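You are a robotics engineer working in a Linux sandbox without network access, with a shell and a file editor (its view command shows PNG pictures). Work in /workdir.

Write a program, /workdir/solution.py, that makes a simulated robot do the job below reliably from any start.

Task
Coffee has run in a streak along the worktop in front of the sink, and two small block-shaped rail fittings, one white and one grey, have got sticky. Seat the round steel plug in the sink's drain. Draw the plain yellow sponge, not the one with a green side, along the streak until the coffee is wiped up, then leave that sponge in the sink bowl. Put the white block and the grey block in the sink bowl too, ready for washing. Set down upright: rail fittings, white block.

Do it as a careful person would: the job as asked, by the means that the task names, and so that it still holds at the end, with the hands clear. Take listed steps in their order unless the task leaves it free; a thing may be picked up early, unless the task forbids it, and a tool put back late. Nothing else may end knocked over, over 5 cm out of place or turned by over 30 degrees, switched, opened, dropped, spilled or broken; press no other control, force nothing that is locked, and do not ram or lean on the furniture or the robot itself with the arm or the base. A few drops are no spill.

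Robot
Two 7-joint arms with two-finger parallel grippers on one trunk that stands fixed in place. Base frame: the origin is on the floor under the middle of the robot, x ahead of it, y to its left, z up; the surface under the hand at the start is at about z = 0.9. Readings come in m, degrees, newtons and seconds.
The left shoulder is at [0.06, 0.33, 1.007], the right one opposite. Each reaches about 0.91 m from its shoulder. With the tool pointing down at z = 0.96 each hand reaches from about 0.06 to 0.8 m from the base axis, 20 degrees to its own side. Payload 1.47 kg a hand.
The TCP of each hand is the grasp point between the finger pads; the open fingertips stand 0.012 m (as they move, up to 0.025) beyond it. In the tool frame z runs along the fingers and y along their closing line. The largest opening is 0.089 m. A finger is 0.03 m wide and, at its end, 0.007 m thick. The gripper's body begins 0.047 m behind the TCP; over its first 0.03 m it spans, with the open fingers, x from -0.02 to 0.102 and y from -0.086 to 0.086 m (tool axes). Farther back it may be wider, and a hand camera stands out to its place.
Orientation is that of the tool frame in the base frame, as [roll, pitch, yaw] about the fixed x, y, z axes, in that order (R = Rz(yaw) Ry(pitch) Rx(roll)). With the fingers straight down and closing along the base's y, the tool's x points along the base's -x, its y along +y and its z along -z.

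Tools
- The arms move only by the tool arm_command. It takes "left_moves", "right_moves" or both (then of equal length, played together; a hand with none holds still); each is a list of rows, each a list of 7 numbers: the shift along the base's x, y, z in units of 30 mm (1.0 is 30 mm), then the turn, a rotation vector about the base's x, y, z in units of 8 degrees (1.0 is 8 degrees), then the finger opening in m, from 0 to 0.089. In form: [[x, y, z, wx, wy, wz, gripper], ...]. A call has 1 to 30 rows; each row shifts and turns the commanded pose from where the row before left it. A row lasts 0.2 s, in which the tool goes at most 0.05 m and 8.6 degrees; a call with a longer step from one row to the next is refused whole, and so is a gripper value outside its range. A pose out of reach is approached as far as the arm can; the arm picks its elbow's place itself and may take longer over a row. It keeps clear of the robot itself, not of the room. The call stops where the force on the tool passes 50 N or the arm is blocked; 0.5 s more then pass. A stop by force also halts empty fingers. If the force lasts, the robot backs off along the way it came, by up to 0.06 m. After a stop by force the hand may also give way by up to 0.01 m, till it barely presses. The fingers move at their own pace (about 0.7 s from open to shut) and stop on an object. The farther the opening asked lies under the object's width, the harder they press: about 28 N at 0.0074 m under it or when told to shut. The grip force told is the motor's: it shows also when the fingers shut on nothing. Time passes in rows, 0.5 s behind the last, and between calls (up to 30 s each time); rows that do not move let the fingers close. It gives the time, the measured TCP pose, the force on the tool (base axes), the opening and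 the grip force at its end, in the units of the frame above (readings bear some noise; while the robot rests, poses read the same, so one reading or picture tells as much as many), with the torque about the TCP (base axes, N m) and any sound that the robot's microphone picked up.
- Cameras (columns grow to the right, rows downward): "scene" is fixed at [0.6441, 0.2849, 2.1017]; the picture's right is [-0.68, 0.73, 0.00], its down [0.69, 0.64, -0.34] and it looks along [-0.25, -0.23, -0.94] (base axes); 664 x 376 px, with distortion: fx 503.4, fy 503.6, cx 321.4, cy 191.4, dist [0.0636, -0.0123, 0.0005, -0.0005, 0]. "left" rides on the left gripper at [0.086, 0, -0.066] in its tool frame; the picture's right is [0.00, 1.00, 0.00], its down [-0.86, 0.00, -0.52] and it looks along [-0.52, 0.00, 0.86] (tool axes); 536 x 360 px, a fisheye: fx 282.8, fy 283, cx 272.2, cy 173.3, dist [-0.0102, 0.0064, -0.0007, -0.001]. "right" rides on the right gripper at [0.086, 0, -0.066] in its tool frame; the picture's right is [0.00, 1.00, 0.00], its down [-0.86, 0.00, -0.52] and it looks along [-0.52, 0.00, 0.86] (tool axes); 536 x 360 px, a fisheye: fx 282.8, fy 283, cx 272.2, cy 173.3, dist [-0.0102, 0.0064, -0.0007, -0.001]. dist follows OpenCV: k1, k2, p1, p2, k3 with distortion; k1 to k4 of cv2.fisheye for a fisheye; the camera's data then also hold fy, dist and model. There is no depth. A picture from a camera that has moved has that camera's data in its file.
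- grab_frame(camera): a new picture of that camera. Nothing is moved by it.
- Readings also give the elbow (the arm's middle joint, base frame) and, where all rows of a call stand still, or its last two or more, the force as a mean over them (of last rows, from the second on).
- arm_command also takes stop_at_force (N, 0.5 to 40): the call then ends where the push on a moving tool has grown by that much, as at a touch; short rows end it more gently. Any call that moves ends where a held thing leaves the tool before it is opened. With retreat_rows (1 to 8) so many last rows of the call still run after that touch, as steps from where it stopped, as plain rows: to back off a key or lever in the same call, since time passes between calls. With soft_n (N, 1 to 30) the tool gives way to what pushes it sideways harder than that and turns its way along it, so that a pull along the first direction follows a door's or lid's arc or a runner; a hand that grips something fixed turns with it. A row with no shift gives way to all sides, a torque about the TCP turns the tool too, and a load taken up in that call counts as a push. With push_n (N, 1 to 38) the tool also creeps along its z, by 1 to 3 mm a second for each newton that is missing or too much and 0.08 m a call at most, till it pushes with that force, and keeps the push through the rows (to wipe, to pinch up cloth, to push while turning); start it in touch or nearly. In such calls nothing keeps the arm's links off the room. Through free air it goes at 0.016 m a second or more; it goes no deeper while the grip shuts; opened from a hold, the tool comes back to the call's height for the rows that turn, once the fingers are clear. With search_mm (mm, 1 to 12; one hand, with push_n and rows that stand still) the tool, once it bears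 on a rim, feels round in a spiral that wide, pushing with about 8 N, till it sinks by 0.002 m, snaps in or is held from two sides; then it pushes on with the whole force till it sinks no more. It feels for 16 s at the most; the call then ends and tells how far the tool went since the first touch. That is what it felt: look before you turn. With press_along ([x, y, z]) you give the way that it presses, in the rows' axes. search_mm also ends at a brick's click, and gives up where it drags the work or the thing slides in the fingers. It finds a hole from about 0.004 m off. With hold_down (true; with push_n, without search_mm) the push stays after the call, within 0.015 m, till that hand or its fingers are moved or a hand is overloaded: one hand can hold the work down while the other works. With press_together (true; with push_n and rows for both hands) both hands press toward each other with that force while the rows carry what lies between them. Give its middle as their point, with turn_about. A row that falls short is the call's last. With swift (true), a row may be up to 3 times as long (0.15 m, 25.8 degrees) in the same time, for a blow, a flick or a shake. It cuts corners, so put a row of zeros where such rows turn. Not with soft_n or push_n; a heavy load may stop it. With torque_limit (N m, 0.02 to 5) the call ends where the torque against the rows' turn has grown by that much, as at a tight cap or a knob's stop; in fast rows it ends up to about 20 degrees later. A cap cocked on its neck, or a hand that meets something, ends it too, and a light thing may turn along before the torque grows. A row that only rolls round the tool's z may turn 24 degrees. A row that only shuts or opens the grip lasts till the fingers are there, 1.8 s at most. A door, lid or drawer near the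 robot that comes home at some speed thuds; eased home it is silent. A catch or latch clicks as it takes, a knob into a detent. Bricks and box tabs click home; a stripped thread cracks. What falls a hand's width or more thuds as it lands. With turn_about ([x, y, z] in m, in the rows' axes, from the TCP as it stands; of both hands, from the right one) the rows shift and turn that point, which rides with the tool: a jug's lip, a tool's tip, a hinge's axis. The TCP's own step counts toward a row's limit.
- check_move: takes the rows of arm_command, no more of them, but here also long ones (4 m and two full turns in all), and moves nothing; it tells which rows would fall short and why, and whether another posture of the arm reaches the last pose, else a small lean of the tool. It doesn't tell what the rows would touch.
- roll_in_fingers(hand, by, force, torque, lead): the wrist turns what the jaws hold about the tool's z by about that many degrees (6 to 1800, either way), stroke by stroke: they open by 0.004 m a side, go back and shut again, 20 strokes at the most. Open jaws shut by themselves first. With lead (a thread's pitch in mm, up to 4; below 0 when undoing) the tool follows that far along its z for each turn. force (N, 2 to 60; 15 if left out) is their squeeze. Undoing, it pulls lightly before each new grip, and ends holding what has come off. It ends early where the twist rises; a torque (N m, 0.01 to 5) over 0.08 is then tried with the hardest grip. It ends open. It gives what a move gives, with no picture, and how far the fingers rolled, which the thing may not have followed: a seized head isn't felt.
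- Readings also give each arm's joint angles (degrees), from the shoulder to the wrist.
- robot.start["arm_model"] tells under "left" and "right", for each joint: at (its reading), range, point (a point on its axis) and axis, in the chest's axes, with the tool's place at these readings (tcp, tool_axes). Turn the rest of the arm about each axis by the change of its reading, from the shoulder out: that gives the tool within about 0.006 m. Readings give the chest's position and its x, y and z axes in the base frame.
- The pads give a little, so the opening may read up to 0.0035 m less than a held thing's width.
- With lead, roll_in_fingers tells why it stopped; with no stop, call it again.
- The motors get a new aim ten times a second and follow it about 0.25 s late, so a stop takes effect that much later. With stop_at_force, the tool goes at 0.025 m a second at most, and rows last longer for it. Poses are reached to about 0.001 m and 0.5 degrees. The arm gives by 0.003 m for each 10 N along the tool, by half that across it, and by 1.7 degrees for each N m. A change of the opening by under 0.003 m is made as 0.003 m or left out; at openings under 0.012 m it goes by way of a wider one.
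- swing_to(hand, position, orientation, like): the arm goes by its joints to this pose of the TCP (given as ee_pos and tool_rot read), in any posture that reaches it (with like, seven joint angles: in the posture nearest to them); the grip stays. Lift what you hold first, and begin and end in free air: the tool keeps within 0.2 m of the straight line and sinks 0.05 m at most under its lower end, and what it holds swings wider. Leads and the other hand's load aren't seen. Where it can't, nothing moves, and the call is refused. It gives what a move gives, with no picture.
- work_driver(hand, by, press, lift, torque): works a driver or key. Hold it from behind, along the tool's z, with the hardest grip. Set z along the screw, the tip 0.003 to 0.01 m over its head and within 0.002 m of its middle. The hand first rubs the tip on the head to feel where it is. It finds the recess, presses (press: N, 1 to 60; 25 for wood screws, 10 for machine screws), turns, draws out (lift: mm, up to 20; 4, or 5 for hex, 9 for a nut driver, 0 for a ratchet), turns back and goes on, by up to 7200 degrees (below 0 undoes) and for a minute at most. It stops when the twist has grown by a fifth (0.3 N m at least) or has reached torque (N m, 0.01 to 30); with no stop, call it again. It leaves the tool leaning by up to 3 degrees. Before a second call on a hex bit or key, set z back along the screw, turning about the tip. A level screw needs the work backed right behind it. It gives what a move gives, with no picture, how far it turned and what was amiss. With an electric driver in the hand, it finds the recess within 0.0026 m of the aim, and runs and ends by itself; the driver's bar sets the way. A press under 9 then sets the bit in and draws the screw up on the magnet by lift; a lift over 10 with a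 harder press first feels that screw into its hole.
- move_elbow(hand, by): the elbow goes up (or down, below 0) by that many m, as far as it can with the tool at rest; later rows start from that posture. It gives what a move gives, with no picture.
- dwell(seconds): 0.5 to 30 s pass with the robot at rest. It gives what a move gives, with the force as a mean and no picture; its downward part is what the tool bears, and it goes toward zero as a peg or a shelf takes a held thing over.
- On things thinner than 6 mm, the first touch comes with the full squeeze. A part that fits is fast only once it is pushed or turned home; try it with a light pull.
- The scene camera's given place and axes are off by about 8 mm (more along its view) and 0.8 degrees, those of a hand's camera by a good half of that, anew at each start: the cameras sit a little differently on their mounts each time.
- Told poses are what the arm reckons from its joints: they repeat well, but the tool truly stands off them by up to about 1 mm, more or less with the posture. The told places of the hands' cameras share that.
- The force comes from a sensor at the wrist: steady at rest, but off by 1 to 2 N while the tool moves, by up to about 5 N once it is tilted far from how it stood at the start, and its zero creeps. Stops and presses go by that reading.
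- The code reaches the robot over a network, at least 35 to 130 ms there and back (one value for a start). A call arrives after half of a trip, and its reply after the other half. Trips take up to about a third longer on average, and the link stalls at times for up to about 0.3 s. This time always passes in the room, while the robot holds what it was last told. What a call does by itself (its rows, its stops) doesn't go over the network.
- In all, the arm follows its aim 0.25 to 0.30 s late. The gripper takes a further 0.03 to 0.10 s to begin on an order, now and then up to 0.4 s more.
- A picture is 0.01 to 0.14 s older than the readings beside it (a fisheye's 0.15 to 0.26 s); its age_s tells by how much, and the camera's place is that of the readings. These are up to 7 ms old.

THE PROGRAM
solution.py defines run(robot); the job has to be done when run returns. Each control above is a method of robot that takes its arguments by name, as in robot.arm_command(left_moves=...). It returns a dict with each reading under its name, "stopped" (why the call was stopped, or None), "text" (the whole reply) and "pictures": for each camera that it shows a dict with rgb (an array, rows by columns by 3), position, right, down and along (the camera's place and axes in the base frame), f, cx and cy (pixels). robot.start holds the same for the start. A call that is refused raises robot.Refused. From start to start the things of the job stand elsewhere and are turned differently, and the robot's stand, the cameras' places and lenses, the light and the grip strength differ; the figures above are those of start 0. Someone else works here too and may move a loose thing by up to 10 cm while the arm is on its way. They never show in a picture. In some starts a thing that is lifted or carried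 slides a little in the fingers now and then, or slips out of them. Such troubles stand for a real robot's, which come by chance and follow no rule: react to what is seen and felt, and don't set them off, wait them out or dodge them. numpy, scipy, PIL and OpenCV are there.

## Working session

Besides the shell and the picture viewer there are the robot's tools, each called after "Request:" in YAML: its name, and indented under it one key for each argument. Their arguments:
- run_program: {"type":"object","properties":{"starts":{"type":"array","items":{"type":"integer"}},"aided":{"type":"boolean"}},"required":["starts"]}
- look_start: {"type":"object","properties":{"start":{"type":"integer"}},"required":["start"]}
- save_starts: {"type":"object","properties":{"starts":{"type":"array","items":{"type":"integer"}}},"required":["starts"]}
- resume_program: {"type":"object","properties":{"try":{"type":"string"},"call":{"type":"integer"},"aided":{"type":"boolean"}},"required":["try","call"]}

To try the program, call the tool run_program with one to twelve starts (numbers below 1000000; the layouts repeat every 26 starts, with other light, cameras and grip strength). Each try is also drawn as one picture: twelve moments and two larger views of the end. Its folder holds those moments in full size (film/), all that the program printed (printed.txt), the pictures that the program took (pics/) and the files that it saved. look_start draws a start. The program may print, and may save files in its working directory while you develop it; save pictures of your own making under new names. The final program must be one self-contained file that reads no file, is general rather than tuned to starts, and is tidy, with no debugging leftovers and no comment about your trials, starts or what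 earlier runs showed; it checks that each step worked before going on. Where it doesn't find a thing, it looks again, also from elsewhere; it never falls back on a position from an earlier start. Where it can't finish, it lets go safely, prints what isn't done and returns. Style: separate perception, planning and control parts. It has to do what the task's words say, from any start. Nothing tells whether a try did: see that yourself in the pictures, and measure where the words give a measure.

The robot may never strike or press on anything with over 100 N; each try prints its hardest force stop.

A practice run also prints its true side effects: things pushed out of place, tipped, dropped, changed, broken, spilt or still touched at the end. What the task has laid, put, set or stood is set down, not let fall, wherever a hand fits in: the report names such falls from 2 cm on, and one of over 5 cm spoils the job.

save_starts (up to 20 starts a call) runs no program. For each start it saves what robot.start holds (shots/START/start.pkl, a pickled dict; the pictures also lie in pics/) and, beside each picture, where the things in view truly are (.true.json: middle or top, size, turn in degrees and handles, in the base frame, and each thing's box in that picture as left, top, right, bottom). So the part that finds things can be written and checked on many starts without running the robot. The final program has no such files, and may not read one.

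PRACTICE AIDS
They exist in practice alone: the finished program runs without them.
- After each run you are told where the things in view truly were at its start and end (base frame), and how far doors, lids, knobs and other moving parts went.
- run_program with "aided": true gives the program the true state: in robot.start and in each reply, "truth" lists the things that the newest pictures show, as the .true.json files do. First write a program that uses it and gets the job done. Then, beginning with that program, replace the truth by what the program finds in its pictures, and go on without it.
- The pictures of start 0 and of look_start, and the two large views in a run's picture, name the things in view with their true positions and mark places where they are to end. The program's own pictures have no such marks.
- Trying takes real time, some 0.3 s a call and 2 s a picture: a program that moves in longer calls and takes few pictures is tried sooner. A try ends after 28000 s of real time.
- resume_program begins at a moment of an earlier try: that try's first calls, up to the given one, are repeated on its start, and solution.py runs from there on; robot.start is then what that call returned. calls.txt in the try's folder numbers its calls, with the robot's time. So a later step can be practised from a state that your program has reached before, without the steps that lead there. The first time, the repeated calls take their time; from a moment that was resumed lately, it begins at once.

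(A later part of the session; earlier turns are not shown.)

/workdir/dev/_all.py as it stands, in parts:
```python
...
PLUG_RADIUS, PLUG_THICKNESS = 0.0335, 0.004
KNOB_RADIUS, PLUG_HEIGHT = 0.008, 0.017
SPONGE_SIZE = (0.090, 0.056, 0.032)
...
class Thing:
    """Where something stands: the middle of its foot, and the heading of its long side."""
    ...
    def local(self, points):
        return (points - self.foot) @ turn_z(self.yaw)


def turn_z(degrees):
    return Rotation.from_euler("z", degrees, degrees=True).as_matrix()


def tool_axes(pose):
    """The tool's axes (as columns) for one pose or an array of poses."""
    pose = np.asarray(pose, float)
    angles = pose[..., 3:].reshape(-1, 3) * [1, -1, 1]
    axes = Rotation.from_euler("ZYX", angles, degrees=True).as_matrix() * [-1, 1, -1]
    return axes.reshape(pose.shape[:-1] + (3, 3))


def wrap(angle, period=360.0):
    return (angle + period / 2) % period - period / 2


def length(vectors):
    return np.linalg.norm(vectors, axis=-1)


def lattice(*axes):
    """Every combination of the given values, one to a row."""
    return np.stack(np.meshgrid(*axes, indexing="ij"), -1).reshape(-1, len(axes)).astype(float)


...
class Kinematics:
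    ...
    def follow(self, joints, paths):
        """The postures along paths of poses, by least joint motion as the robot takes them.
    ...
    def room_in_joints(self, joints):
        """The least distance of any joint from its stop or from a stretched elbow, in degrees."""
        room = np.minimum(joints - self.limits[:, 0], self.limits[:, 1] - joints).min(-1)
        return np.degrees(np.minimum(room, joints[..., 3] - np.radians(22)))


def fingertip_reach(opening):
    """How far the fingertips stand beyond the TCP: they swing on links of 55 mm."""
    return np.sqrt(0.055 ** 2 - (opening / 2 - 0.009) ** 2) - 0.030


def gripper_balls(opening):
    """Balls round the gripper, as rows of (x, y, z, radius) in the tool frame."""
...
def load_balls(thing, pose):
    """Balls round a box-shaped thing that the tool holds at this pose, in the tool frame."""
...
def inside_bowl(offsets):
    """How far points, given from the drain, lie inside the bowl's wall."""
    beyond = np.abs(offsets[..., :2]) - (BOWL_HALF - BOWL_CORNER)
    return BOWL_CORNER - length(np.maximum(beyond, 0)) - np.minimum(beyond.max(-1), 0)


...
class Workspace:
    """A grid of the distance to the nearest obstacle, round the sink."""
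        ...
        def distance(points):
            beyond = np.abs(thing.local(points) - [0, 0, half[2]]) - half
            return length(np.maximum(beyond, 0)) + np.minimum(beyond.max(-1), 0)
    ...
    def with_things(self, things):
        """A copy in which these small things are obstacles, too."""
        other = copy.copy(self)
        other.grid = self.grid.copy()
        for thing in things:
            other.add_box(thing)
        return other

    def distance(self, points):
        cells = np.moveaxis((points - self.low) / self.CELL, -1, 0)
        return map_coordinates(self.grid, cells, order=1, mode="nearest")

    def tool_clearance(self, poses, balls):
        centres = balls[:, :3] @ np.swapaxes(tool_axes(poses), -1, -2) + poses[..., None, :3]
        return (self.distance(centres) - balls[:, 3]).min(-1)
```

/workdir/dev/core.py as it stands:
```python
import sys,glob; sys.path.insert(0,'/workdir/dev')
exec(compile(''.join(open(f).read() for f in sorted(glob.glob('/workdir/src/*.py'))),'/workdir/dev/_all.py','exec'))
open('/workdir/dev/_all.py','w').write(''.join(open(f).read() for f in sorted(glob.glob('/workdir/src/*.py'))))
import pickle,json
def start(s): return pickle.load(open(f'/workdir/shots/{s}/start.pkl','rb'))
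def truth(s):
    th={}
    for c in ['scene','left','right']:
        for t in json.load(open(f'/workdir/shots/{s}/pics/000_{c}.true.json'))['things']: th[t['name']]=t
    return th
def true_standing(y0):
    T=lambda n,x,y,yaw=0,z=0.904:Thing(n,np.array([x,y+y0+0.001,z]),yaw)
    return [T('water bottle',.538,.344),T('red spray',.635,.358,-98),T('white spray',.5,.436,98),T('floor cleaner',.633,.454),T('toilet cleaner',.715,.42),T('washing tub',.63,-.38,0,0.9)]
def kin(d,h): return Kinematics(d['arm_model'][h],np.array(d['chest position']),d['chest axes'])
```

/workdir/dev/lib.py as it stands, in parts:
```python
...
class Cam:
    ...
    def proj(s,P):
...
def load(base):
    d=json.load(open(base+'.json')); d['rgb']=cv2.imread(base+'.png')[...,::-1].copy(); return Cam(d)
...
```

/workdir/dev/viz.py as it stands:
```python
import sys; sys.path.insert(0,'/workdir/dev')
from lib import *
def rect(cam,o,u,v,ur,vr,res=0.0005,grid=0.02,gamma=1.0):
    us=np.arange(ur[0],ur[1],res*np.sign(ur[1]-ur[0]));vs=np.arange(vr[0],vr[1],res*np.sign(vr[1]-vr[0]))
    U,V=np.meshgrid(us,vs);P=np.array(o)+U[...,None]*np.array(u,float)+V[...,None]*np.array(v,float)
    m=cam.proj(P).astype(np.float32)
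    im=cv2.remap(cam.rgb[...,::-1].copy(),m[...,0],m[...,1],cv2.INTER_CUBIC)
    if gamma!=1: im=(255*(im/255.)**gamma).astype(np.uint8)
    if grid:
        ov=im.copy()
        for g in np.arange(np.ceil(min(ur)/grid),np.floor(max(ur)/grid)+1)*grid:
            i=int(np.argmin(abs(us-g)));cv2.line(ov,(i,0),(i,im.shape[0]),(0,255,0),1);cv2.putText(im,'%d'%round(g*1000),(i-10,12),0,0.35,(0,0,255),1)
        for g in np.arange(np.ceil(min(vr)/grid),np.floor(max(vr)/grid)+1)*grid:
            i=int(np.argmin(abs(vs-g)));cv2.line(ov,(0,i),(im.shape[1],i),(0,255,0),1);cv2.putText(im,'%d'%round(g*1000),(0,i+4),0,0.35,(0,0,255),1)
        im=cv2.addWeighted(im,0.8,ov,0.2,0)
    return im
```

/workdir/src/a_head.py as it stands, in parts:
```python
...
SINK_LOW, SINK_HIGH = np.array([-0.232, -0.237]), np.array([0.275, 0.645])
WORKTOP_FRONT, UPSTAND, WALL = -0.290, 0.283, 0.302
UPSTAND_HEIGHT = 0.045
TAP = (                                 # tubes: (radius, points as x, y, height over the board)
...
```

View /workdir/dev/m1.png

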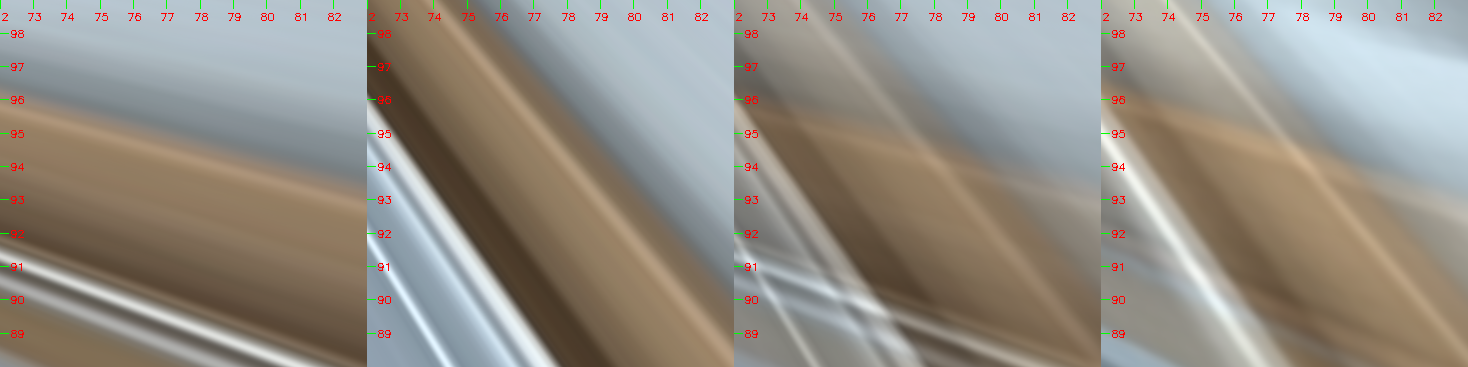

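```bash
cd /workdir; sed -i 's/-0.290, 0.283, 0.302/-0.290, 0.291, 0.305/; s/UPSTAND_HEIGHT = 0.045/UPSTAND_HEIGHT = 0.042/' src/a_head.py; cat > dev/t.py <<'E'
from core import *
from cal import load
R=[]
for s in range(26):
    th=truth(s);o=[]
    for cam in('scene','left'):
      c=load(f'shots/{s}/pics/000_{cam}');tt={t['name']:t for t in json.load(open(f'shots/{s}/pics/000_{cam}.true.json'))['things']}
      for n in('rail bracket','rail end block'):
        if n not in tt or 'box' not in tt[n]: o.append([np.nan]*3);continue
        t=tt[n];b=t['box'];cen=np.array([b[0]+b[2],b[1]+b[3]])/2+c.proj(np.array(t['centre'])+[0,0,.022])-c.proj(t['centre'])
        u,v=np.round(cen).astype(int);o.append(np.median(c.rgb[v-3:v+4,u-3:u+4].reshape(-1,3),0))
    R.append(o)
R=np.array(R);print(np.round(np.nanmedian(R[:,0]/R[:,1],0),3),np.round(np.nanmedian(R[:,2]/R[:,3],0),3));print(np.round(R[:,0,1]/R[:,1,1],2));print(np.nanmedian(R,0))
E
python3 dev/t.py
```

```text
[1.034 1.042 1.047] [1.061 1.066 1.069]
[1.02 0.8  1.08 1.11 0.95 1.11 1.1  1.07 0.95 0.87 0.89 1.13 1.08 1.03
 0.97 1.22 0.81 1.01 0.98 1.01 1.07 1.1  1.1  1.05 0.95 1.35]
[[163.5 169.  173.5]
 [157.5 160.5 165. ]
 [184.  189.  194.5]
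 [178.  185.  184. ]]
```

```bash
cd /workdir; cat > src/d_route.py <<'E'

POSE_SCALE = np.array([1, 1, 1, 0.002, 0.003, 0.003])   # how far a turn moves the hand's parts
LEAST_CLEARANCE = 0.003


def spread(corners, count):
    """Evenly spaced poses along lines of corner poses; corners is (lines, corners, 6)."""
    legs = length(np.diff(corners, axis=1) * POSE_SCALE) + 1e-9
    ends = np.cumsum(legs, 1)
    marks = ends[:, -1:] * np.linspace(0, 1, count)
    share = np.clip((marks[..., None] - (ends - legs)[:, None]) / legs[:, None], 0, 1)
    return corners[:, :1] + share @ np.diff(corners, axis=1), ends[:, -1]


def densify(corners, step=0.004):
    corners = np.array(corners, float)[None]
    return spread(corners, int(spread(corners, 2)[1][0] / step) + 2)[0][0]


@dataclass
class Route:
    poses: np.ndarray
    clearance: np.ndarray       # of the hand, its load and the arm, at each pose
    joints: np.ndarray          # the posture at the end


@dataclass
class Grasp:
    pose: np.ndarray
    entry: np.ndarray           # the pose from which the hand slides on in a straight line
    opening: float
    width: float
    cost: float = 0.0


@dataclass
class Planner:
    """Finds ways for one arm through one workspace."""
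    arm: Kinematics
    space: Workspace

    def sweep(self, joints, paths, balls):
        """Along each path: the gap of every ball, how far it is out of reach, and the postures."""
        postures, misses = self.arm.follow(joints, paths)
        links, radii = self.arm.balls(postures)
        tool = balls[:, :3] @ np.swapaxes(tool_axes(paths), -1, -2) + paths[..., None, :3]
        gaps = np.concatenate([self.space.distance(tool) - balls[:, 3],
                               self.space.distance(links) - radii - 0.005], -1)
        strain = np.maximum(4 - self.arm.room_in_joints(postures), 0) / 10
        strain += np.maximum(misses - 0.008, 0) * 50
        return gaps, strain, postures

    def check(self, joints, corners, balls, least=LEAST_CLEARANCE):
        """The route through these corners, or None if it is out of reach or too tight."""
        poses = densify(corners)
        gaps, strain, postures = (a[0] for a in self.sweep(joints, poses[None], balls))
        clearance = gaps.min(-1)
        if (strain > strain[0] + 0.1).any() or strain[-1] > 0:
            return None
        if clearance.min() < min(least, clearance[0] - 0.001):
            return None
        return Route(poses, clearance, postures[-1])

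    def route(self, joints, start, goal, balls):
        """A roomy route from start to goal, straight if possible, or None."""
        straight = self.check(joints, [start, goal], balls)
        if straight and straight.clearance.min() >= min(0.025, *straight.clearance[[0, -1]]) - 0.001:
            return straight
        random = np.random.default_rng(0)
        open_air = self.space.drain + [-0.09, 0.06, 0.33]
        between = start + (goal - start) * np.array([0.15, 0.5, 0.85])[:, None]
        seeds = [between.copy() for _ in range(5)]
        seeds[1][:, 2] += 0.08
        seeds[2][1, :3] = open_air
        for seed, rise in ((seeds[3], 0.07), (seeds[4], 0.15)):
            seed[0], seed[2] = start, goal
            seed[[0, 2], :3] -= tool_axes(seed[[0, 2]])[..., 2] * rise
            seed[1, :3] = (open_air + seed[[0, 2], :3].mean(0)) / 2
        best = np.array(seeds)
        for scatter in np.geomspace(0.05, 0.006, 12):
            parents = best[random.integers(len(best), size=56)]
            moved = random.random((56, 3, 1)) < 0.6
            vias = np.concatenate([best, parents + moved * random.normal(0, scatter, parents.shape)
                                   * [1, 1, 1, 500, 250, 120]])
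            ends = [np.broadcast_to(end, (len(vias), 1, 6)) for end in (start, goal)]
            paths, travel = spread(np.concatenate([ends[0], vias, ends[1]], 1), 48)
            gaps, strain, _ = self.sweep(joints, paths, balls)
            nearness = (np.exp(-np.maximum(gaps, 0) / 0.006) - np.minimum(gaps, 0) / 0.001).sum(-1)
            cost = travel * (1 + 15 * nearness.mean(-1) + 300 * strain.mean(-1))
            best = vias[np.argsort(cost)[:6]]
        for vias in best:
            found = self.check(joints, [start, *vias, goal], balls)
            if found:
                return found
        return straight

    def windings(self, joints, start, goals):
        """For goal poses: the winding of the wrist that reaches each, and the arm's gap there."""
        tries = np.stack([goals, goals])
        turn = wrap(goals[:, 3] - start[3])
        tries[:, :, 3] = start[3] + np.stack([turn, turn - 360 * np.sign(turn)])
        corners = np.stack(np.broadcast_arrays(start, tries.reshape(-1, 6)), 1)
        postures, misses = self.arm.follow(joints, spread(corners, 36)[0])
        links, radii = self.arm.balls(postures[:, -1])
        gap = (self.space.distance(links) - radii - 0.005).min(-1)
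        fine = (self.arm.room_in_joints(postures[:, -1]) > 5) & (misses[:, -1] < 0.004)
        fine, gap = fine.reshape(2, -1), gap.reshape(2, -1)
        which, each = (~fine[0]).astype(int), np.arange(len(goals))
        return tries[which, each], np.where(fine[which, each], gap[which, each], -1.0)

    def ranked(self, joints, start, grasps, count=250):
        """The cheapest grasps that the arm reaches, with the wrist's winding filled in."""
        grasps = sorted(grasps, key=lambda g: g.cost)[:count]
        if not grasps:
            return []
        poses, gaps = self.windings(joints, start, np.array([g.pose for g in grasps]))
        reached = []
        for grasp, pose, gap in zip(grasps, poses, gaps):
            if gap > LEAST_CLEARANCE:
                cost = grasp.cost + tightness(gap) + abs(pose[3] - start[3]) / 600
                reached.append(replace(grasp, pose=pose, entry=grasp.entry + pose - grasp.pose, cost=cost))
        return sorted(reached, key=lambda g: g.cost)


def tightness(clearance):
    return 12 * np.exp(-np.maximum(clearance, -0.02) / 0.005)


def with_entries(space, poses, costs, opening, width, keep):
    """The best of these poses as grasps, each with the roomiest way to slide on and off."""
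    balls = gripper_balls(opening)
    clearance = space.tool_clearance(poses, balls)
    order = np.argsort(costs + tightness(clearance))[:keep]
    order = order[clearance[order] > LEAST_CLEARANCE]
    if not len(order):
        return []
    poses, costs = poses[order], costs[order]
    leans = np.array([0, -20, 20, -40, 40])
    ways = np.repeat(poses[:, None], len(leans), 1)
    ways[..., 4] = np.clip(ways[..., 4] + leans, -65, 65)
    shifts = np.concatenate([-0.065 * tool_axes(ways)[..., 2], np.zeros_like(ways[..., 3:])], -1)
    along = poses[:, None, None] + shifts[:, :, None] * np.linspace(0, 1, 8)[:, None]
    total = tightness(space.tool_clearance(along, balls).min(-1)) + np.abs(leans) / 150
    return [Grasp(pose, pose + shift[way], opening, width, cost + totals[way])
            for pose, shift, cost, totals, way in zip(poses, shifts, costs, total, total.argmin(1))]


def block_grasps(space, block, awkward):
    """Grasps on two opposite sides of a block; awkward ones also meet the sides askew."""
    skews = np.arange(-21, 22, 7) if awkward else [0]
    sides = [-10, -5, 0, 5, 10] if awkward else [0]
    tilt, offset, depth = lattice(np.arange(-45, 46, 5), [-0.010, -0.005, 0, 0.005, 0.010],
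                                  [0.008, 0.014, 0.020]).T
    grasps = []
    for quarter, skew, side, gap in lattice(range(4), skews, sides, [0.006, 0.012]):
        depth_across, width = block.size[:2] if quarter % 2 == 0 else block.size[1::-1]
        span = width * np.cos(np.radians(skew)) + depth_across * abs(np.sin(np.radians(skew)))
        opening = span + 0.025 * abs(np.sin(np.radians(side))) + 2 * gap
        if opening > 0.089:
            continue
        poses = np.zeros((len(tilt), 6))
        poses[:, 3], poses[:, 4], poses[:, 5] = block.yaw + 90 * quarter + skew, tilt, side
        axes = tool_axes(poses)
        poses[:, :3] = (block.foot + [0, 0, 0.68 * block.size[2]] + axes[..., 0] * offset[:, None]
                        - axes[..., 2] * (fingertip_reach(width) - depth)[:, None])
        costs = ((tilt / 45) ** 2 + np.abs(offset) * 40 + (0.020 - depth) * 40
                 + (skew / 14) ** 2 + (side / 8) ** 2 + (0.012 - gap) * 90)
        grasps += with_entries(space, poses, costs, opening, width, 3 if awkward else 20)
    return grasps


def knob_grasps(space, plug):
    """Grasps on the plug's knob, with the fingertips just over the disc."""
    grasps = []
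    for opening, cost in ((0.044, 0.0), (0.030, 0.5)):
        yaw, tilt = lattice(np.arange(0, 360, 15), [0]).T
        poses = np.zeros((len(yaw), 6))
        poses[:, :3] = plug.foot + [0, 0, PLUG_THICKNESS + 0.003 + fingertip_reach(2 * KNOB_RADIUS)]
        poses[:, 3] = yaw
        grasps += with_entries(space, poses, np.full(len(yaw), cost), opening, 2 * KNOB_RADIUS, 24)
    return grasps


def carried(pose, thing, feet, turns):
    """The tool poses that put a thing, held at this pose, on these feet, turned by these angles."""
    poses = np.tile(pose, (len(feet), 1))
    poses[:, :3] = feet + Rotation.from_euler("z", turns, degrees=True).apply(pose[:3] - thing.foot)
    poses[:, 3] += turns
    return poses


def bowl_places(space, grasp, thing, taken):
    """Ways to stand a held thing on the bowl's floor, clear of the wall and of what is there."""
    spots = lattice(np.arange(-0.12, 0.121, 0.02), np.arange(-0.10, 0.101, 0.02), [0],
                    np.arange(-180, 180, 15))
    feet, turns = space.drain + spots[:, :3], spots[:, 3]
    outline = lattice([-0.5, 0, 0.5], [-0.5, 0, 0.5], [0]) * thing.size
    turned = Rotation.from_euler("z", thing.yaw + turns, degrees=True).as_matrix()
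    outlines = outline @ np.swapaxes(turned, 1, 2) + feet[:, None]
    room = inside_bowl(outlines - space.drain).min(1) - 0.008
    for other in taken:
        beyond = np.abs(other.local(outlines)[..., :2]) - np.array(other.size[:2]) / 2
        room = np.minimum(room, length(np.maximum(beyond, 0)).min(1))
    fits = room > 0.010
    poses = carried(grasp.pose, thing, feet[fits], turns[fits])
    costs = tightness(room[fits] * 0.6) + length(spots[fits, :2]) * 4
    return with_entries(space, poses, costs, grasp.opening, grasp.width, 200) if fits.any() else []

E
cat > dev/t.py <<'E'
from core import *
import time
for s in map(int,sys.argv[1:]):
    th=truth(s);d=start(s);dr=np.array(th['sink drain']['top']);W=Workspace(dr,true_standing(dr[1]));K=kin(d,'left')
    mk=lambda n:Thing(n,np.array(th[n]['centre'][:2]+[.904]),th[n]['yaw'],tuple(th[n]['size']))
    plug=Thing('plug',dr,0,(.068,.068,.017));taken=[plug,Thing('sp',dr+[0,-0.095,0],0,SPONGE_SIZE)]
    q=K.rest;p=np.r_[K.tcp,0,0,0];P=Planner(K,W)
    home=np.r_[dr[0]-.09,dr[1]+.12,1.12,0,0,0];q=P.route(q,p,home,gripper_balls(.089)).joints;p=home
    todo=[mk('rail bracket'),mk('rail end block')]
    for i,b in enumerate(todo):
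        t0=time.time();S=W.with_things(taken+todo[i+1:]);P=Planner(K,S);P2=Planner(K,S.with_things([b]))
        G=P.ranked(q,p,block_grasps(S,b,False))
        if not G or G[0].cost>2: G=sorted(G+P.ranked(q,p,block_grasps(S,b,True)),key=lambda g:g.cost)
        t1=time.time();ok=False
        for n,g in enumerate(G[:8]):
            r1=P2.route(q,p,g.entry,gripper_balls(g.opening))
            if not r1: print('   no route',np.round(g.pose[3:]));continue
            r2=P.check(r1.joints,[g.entry,g.pose],gripper_balls(g.opening))
            if not r2: print('   no entry');continue
            L=np.vstack([gripper_balls(g.width),load_balls(b,g.pose)])
            r3=P.check(r2.joints,[g.pose,g.pose+[0,0,.008,0,0,0],g.entry],L)
            if not r3: print('   no exit');continue
            PL=P.ranked(r3.joints,g.entry,bowl_places(S,g,b,taken))
            for pl in PL[:3]:
                r4=P.route(r3.joints,g.entry,pl.pose+[0,0,.03,0,0,0],L)
                if r4: ok=True;break
            else: print('   no place',len(PL))
            if ok: break
        if not ok: print(s,b.name,'FAIL',len(G));continue
        print(s,b.name[5:8],n,'cost %.1f'%g.cost,np.round(g.pose[3:]),'skew %.0f op %.3f'%(wrap(g.pose[3]-b.yaw,90),g.opening),'clr',[int(r.clearance.min()*1000) for r in(r1,r2)],int(r3.clearance[4:].min()*1000),int(r4.clearance.min()*1000),'place',np.round(pl.pose[:2]-dr[:2],2),round(pl.pose[3]),'%.1f'%pl.cost,'t %.1f %.1f'%(t1-t0,time.time()-t1),flush=True)
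        tn=pl.pose[3]-g.pose[3];taken.append(Thing('',pl.pose[:3]+turn_z(tn)@(b.foot-g.pose[:3]),b.yaw+tn,b.size))
E
export OMP_NUM_THREADS=1; python3 dev/t.py {0..12} > /tmp/a & python3 dev/t.py {13..25} > /tmp/b; wait; cat /tmp/a /tmp/b
```

```text
0 bra 0 cost 0.5 [14.  0.  0.] skew 0 op 0.064 clr [29, 19] 15 26 place [0.08 0.06] 29 1.3 t 0.2 1.2
0 end 0 cost 1.7 [144. -20.  -5.] skew 0 op 0.074 clr [19, 15] 14 19 place [ 0.1  -0.02] 129 1.3 t 1.2 1.3
1 bra 0 cost 0.8 [14. 15.  0.] skew 0 op 0.080 clr [29, 17] 15 29 place [0.1 0. ] -1 0.8 t 0.3 1.3
1 end 0 cost 1.9 [22. 35.  0.] skew 0 op 0.072 clr [29, 15] 13 29 place [-0.09  0.04] 187 1.2 t 0.2 1.2
2 bra 0 cost 0.6 [25.  0.  0.] skew 0 op 0.064 clr [28, 19] 15 28 place [0.08 0.06] 40 1.2 t 0.2 1.2
2 end 0 cost 3.4 [ 87.  10. -10.] skew 0 op 0.068 clr [17, 13] 15 17 place [-0.1 -0. ] 177 1.0 t 1.1 1.3
3 bra 0 cost 0.6 [28.  0.  0.] skew 0 op 0.064 clr [29, 19] 15 26 place [0.08 0.06] 28 1.3 t 0.3 1.3
3 end 0 cost 3.4 [134. -25. -10.] skew 7 op 0.074 clr [17, 15] 10 14 place [ 0.09 -0.02] 119 1.0 t 1.1 1.3
4 bra 0 cost 0.5 [23.  5.  0.] skew 0 op 0.080 clr [29, 20] 15 29 place [0.08 0.06] 38 0.9 t 0.2 1.2
4 end 0 cost 1.1 [142. -15.   0.] skew 0 op 0.072 clr [29, 18] 15 21 place [-0.08  0.06] 322 1.5 t 0.3 1.3
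5 bra 0 cost 0.8 [42. 15.  0.] skew 0 op 0.064 clr [29, 22] 15 29 place [0.1 0. ] -3 0.9 t 0.2 1.3
5 end 0 cost 4.9 [158. -35.  -5.] skew 7 op 0.072 clr [10, 8] 9 10 place [-0.08  0.  ] 8 1.7 t 1.0 1.4
6 bra 0 cost 0.7 [41.  5.  0.] skew 0 op 0.064 clr [28, 18] 15 19 place [0.1 0. ] -4 1.1 t 0.3 1.3
   no route [292. -10.   5.]
   no route [292. -10.   5.]
6 end 2 cost 5.8 [292.  -5.   5.] skew -14 op 0.077 clr [7, 6] 7 7 place [-0.08  0.06] 127 1.3 t 1.1 4.9
7 bra 0 cost 0.5 [5. 0. 0.] skew 0 op 0.064 clr [29, 19] 15 28 place [0.08 0.06] 35 1.3 t 0.3 1.3
7 end 0 cost 5.6 [147. -25. -10.] skew 0 op 0.056 clr [15, 8] 13 16 place [ 0.1  -0.03] 102 1.2 t 1.0 1.4
8 bra 0 cost 0.7 [-9. 15.  0.] skew 0 op 0.080 clr [29, 18] 15 29 place [0.1 0. ] -9 0.8 t 0.3 1.3
8 end 0 cost 1.6 [53. 20.  0.] skew 0 op 0.072 clr [14, 14] 15 15 place [-0.11  0.  ] 173 1.3 t 0.2 1.3
9 bra 0 cost 0.7 [-13.  10.   0.] skew 0 op 0.080 clr [26, 17] 15 27 place [ 0.1 -0. ] 2 0.8 t 0.3 1.3
9 end 0 cost 0.5 [-16.   0.   0.] skew 0 op 0.064 clr [29, 20] 15 27 place [-0.08  0.06] 149 1.3 t 0.2 1.3
10 bra 0 cost 0.8 [43. 15.  0.] skew 0 op 0.064 clr [29, 21] 15 29 place [0.1 0. ] -2 0.9 t 0.2 1.3
10 end 0 cost 0.8 [79. 15.  0.] skew 0 op 0.072 clr [29, 18] 15 29 place [-0.06  0.08] 109 1.0 t 0.2 1.3
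11 bra 0 cost 0.7 [10. 15.  0.] skew 0 op 0.080 clr [29, 18] 15 29 place [0.1 0. ] -5 0.8 t 0.3 1.3
11 end 0 cost 4.7 [344.  -5.   0.] skew -14 op 0.074 clr [9, 10] 10 10 place [-0.08  0.06] 209 1.2 t 1.0 2.2
12 bra 0 cost 0.5 [3. 0. 0.] skew 0 op 0.064 clr [29, 19] 15 29 place [0.08 0.06] 33 1.3 t 0.3 1.3
12 end 0 cost 3.4 [83.  5.  0.] skew 0 op 0.072 clr [9, 9] 13 13 place [-0.08  0.06] 143 0.9 t 1.1 2.2
13 bra 0 cost 0.4 [0. 0. 0.] skew 0 op 0.080 clr [29, 21] 15 29 place [0.08 0.06] 45 0.9 t 0.3 1.3
   no route [104.  20.  -5.]
   no route [97. 20.  0.]
   no route [97. 20.  0.]
   no route [104.  20.  -5.]
   no route [104.  15.  -5.]
   no route [97. 20.  0.]
13 end 6 cost 2.2 [28. 40.  0.] skew 7 op 0.077 clr [29, 16] 13 29 place [-0.09 -0.01] 223 1.4 t 1.2 7.5
14 bra 0 cost 0.4 [0. 0. 0.] skew 0 op 0.080 clr [29, 21] 15 29 place [0.08 0.06] 45 0.9 t 0.2 1.2
14 end 0 cost 0.7 [71.  0.  0.] skew 0 op 0.064 clr [20, 17] 15 20 place [-0.08  0.06] 146 1.1 t 0.2 1.3
15 bra 0 cost 0.5 [26.  0.  0.] skew 0 op 0.080 clr [29, 21] 15 29 place [0.08 0.06] 41 0.8 t 0.2 1.2
15 end 0 cost 4.6 [248.   0.   0.] skew 7 op 0.070 clr [13, 7] 11 13 place [-0.08  0.06] 143 1.1 t 1.1 2.2
16 bra 0 cost 1.4 [341.  20.   0.] skew 0 op 0.080 clr [29, 17] 14 29 place [-0.1 -0. ] 176 1.1 t 0.2 2.3
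16 end 0 cost 1.2 [29. 30.  0.] skew 0 op 0.072 clr [24, 16] 14 29 place [0.1 0. ] -1 1.0 t 0.2 1.3
17 bra 0 cost 0.5 [32.  0.  0.] skew 0 op 0.080 clr [29, 21] 15 29 place [0.08 0.06] 47 0.9 t 0.3 1.3
   no route [96. 20.  0.]
   no route [96. 20.  0.]
   no route [89. 20.  0.]
   no route [96. 25. -5.]
   no route [96. 25.  0.]
   no route [96. 20. -5.]
   no route [89. 20.  0.]
   no route [89. 20.  0.]
17 rail end block FAIL 222
18 bra 0 cost 0.4 [0. 0. 0.] skew 0 op 0.080 clr [29, 21] 15 29 place [0.08 0.06] 45 0.9 t 0.3 1.3
18 end 0 cost 1.2 [87.  5.  0.] skew 0 op 0.064 clr [21, 13] 15 16 place [-0.1  0. ] 147 1.5 t 0.2 2.2
19 bra 0 cost 0.4 [0. 0. 0.] skew 0 op 0.080 clr [29, 21] 15 25 place [0.08 0.06] 45 0.9 t 0.3 1.3
19 end 0 cost 2.0 [25. 40.  0.] skew 0 op 0.072 clr [18, 14] 9 16 place [-0.09  0.01] 220 1.4 t 0.2 1.4
20 bra 0 cost 0.8 [42. 15.  0.] skew 0 op 0.064 clr [29, 22] 15 29 place [0.1 0. ] -3 0.9 t 0.3 1.3
20 end 0 cost 4.1 [47. 20.  0.] skew 14 op 0.080 clr [10, 10] 14 16 place [-0.1  0. ] 197 0.8 t 1.1 1.3
21 bra 0 cost 0.8 [64. 10.  0.] skew 0 op 0.064 clr [27, 17] 15 28 place [ 0.1 -0. ] 4 1.1 t 0.3 1.3
21 end 0 cost 9.4 [23. 45.  0.] skew 0 op 0.060 clr [9, 4] 8 15 place [-0.1   0.02] 203 1.3 t 0.9 1.3
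22 bra 0 cost 0.6 [15.  0.  0.] skew 0 op 0.064 clr [20, 18] 15 20 place [0.08 0.06] 30 1.3 t 0.3 1.2
22 end 0 cost 2.8 [155. -30.  -5.] skew 0 op 0.074 clr [15, 11] 10 15 place [ 0.09 -0.04] 170 1.1 t 1.1 1.3
23 bra 0 cost 0.6 [ 7. 10.  0.] skew 0 op 0.080 clr [29, 19] 15 27 place [ 0.1 -0. ] 7 0.8 t 0.3 1.3
23 end 0 cost 2.1 [90.  0.  0.] skew 0 op 0.064 clr [13, 13] 15 15 place [-0.08  0.06] 135 1.0 t 1.1 2.1
24 bra 0 cost 0.4 [4. 0. 0.] skew 0 op 0.080 clr [29, 21] 14 27 place [0.08 0.06] 49 0.9 t 0.2 1.2
24 end 0 cost 0.9 [70. 15.  0.] skew 0 op 0.064 clr [29, 16] 15 29 place [ 0.1  -0.04] 10 1.1 t 0.3 1.3
25 bra 0 cost 0.5 [-17.   0.   0.] skew 0 op 0.064 clr [29, 19] 15 26 place [0.08 0.06] 28 1.4 t 0.3 1.3
25 end 0 cost 10.8 [36. 10. 10.] skew -21 op 0.071 clr [6, 5] 6 6 place [-0.09 -0.  ] 156 1.1 t 0.7 2.3
```

```bash
cd /workdir; cat > dev/t2.py <<'E'
from core import *
s=17
th=truth(s);d=start(s);dr=np.array(th['sink drain']['top']);W=Workspace(dr,true_standing(dr[1]));K=kin(d,'left')
mk=lambda n:Thing(n,np.array(th[n]['centre'][:2]+[.904]),th[n]['yaw'],tuple(th[n]['size']))
q=K.rest;p=np.r_[K.tcp,0,0,0];P=Planner(K,W)
home=np.r_[dr[0]-.09,dr[1]+.12,1.12,0,0,0];q=P.route(q,p,home,gripper_balls(.089)).joints;p=home
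b=mk('rail end block');P2=Planner(K,W.with_things([b]))
G=P.ranked(q,p,block_grasps(W,b,True));g=G[0];print(g)
B=gripper_balls(g.opening)
path=densify([p,g.entry,g.pose],0.02);gaps,strain,Q=(a[0] for a in P2.sweep(q,path[None],B))
allb=np.vstack([B,K.link_balls[:,1:]])
for k in range(len(path)): j=gaps[k].argmin();print(np.round(path[k],2),'%.0f'%(gaps[k,j]*1000),j-len(B),np.round(allb[j],3),round(strain[k],2))
E
python3 dev/t2.py
```

```text
Grasp(pose=array([ 0.59051547,  0.19758126,  0.94587534, 96.        , 20.        ,
        0.        ]), entry=array([ 0.59283928,  0.17547173,  1.00695536, 96.        , 20.        ,
        0.        ]), opening=np.float64(0.07651698901498935), width=0.048, cost=np.float64(1.931706291478221))
[0.4  0.07 1.12 0.   0.   0.  ] 30 0 [0.057 0.388 1.144 0.075] 0.0
[0.41 0.08 1.11 5.77 1.2  0.  ] 30 0 [0.057 0.388 1.144 0.075] 0.0
[ 0.42  0.08  1.11 11.54  2.4   0.  ] 30 0 [0.057 0.388 1.144 0.075] 0.0
[ 0.43  0.09  1.1  17.31  3.61  0.  ] 30 0 [0.057 0.388 1.144 0.075] 0.0
[ 0.44  0.09  1.09 23.08  4.81  0.  ] 30 0 [0.057 0.388 1.144 0.075] 0.0
[ 0.45  0.1   1.09 28.84  6.01  0.  ] 30 0 [0.057 0.388 1.144 0.075] 0.0
[ 0.47  0.11  1.08 34.61  7.21  0.  ] 30 0 [0.057 0.388 1.144 0.075] 0.0
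[ 0.48  0.11  1.07 40.38  8.41  0.  ] 30 0 [0.057 0.388 1.144 0.075] 0.0
[ 0.49  0.12  1.07 46.15  9.61  0.  ] 30 0 [0.057 0.388 1.144 0.075] 0.0
[ 0.5   0.13  1.06 51.92 10.82  0.  ] 30 0 [0.057 0.388 1.144 0.075] 0.0
[ 0.51  0.13  1.05 57.69 12.02  0.  ] 30 0 [0.057 0.388 1.144 0.075] 0.0
[ 0.53  0.14  1.05 63.46 13.22  0.  ] 30 0 [0.057 0.388 1.144 0.075] 0.0
[ 0.54  0.15  1.04 69.23 14.42  0.  ] 30 0 [0.057 0.388 1.144 0.075] 0.0
[ 0.55  0.15  1.03 74.99 15.62  0.  ] 21 -52 [ 0.012 -0.042  0.013  0.004] 0.0
[ 0.56  0.16  1.02 80.76 16.83  0.  ] 13 -52 [ 0.012 -0.042  0.013  0.004] 0.0
[ 0.57  0.16  1.02 86.53 18.03  0.  ] -3 17 [0.355 0.165 1.397 0.04 ] 0.0
[ 0.59  0.17  1.01 92.3  19.23  0.  ] -15 17 [0.355 0.165 1.397 0.04 ] 0.0
[ 0.59  0.18  1.   96.   20.    0.  ] -16 17 [0.355 0.165 1.397 0.04 ] 0.0
[ 0.59  0.18  0.98 96.   20.    0.  ] -0 17 [0.355 0.165 1.397 0.04 ] 0.0
[ 0.59  0.19  0.96 96.   20.    0.  ] 12 -53 [ 0.004 -0.042  0.013  0.004] 0.0
[ 0.59  0.2   0.95 96.   20.    0.  ] 11 -53 [ 0.004 -0.042  0.013  0.004] 0.0
```

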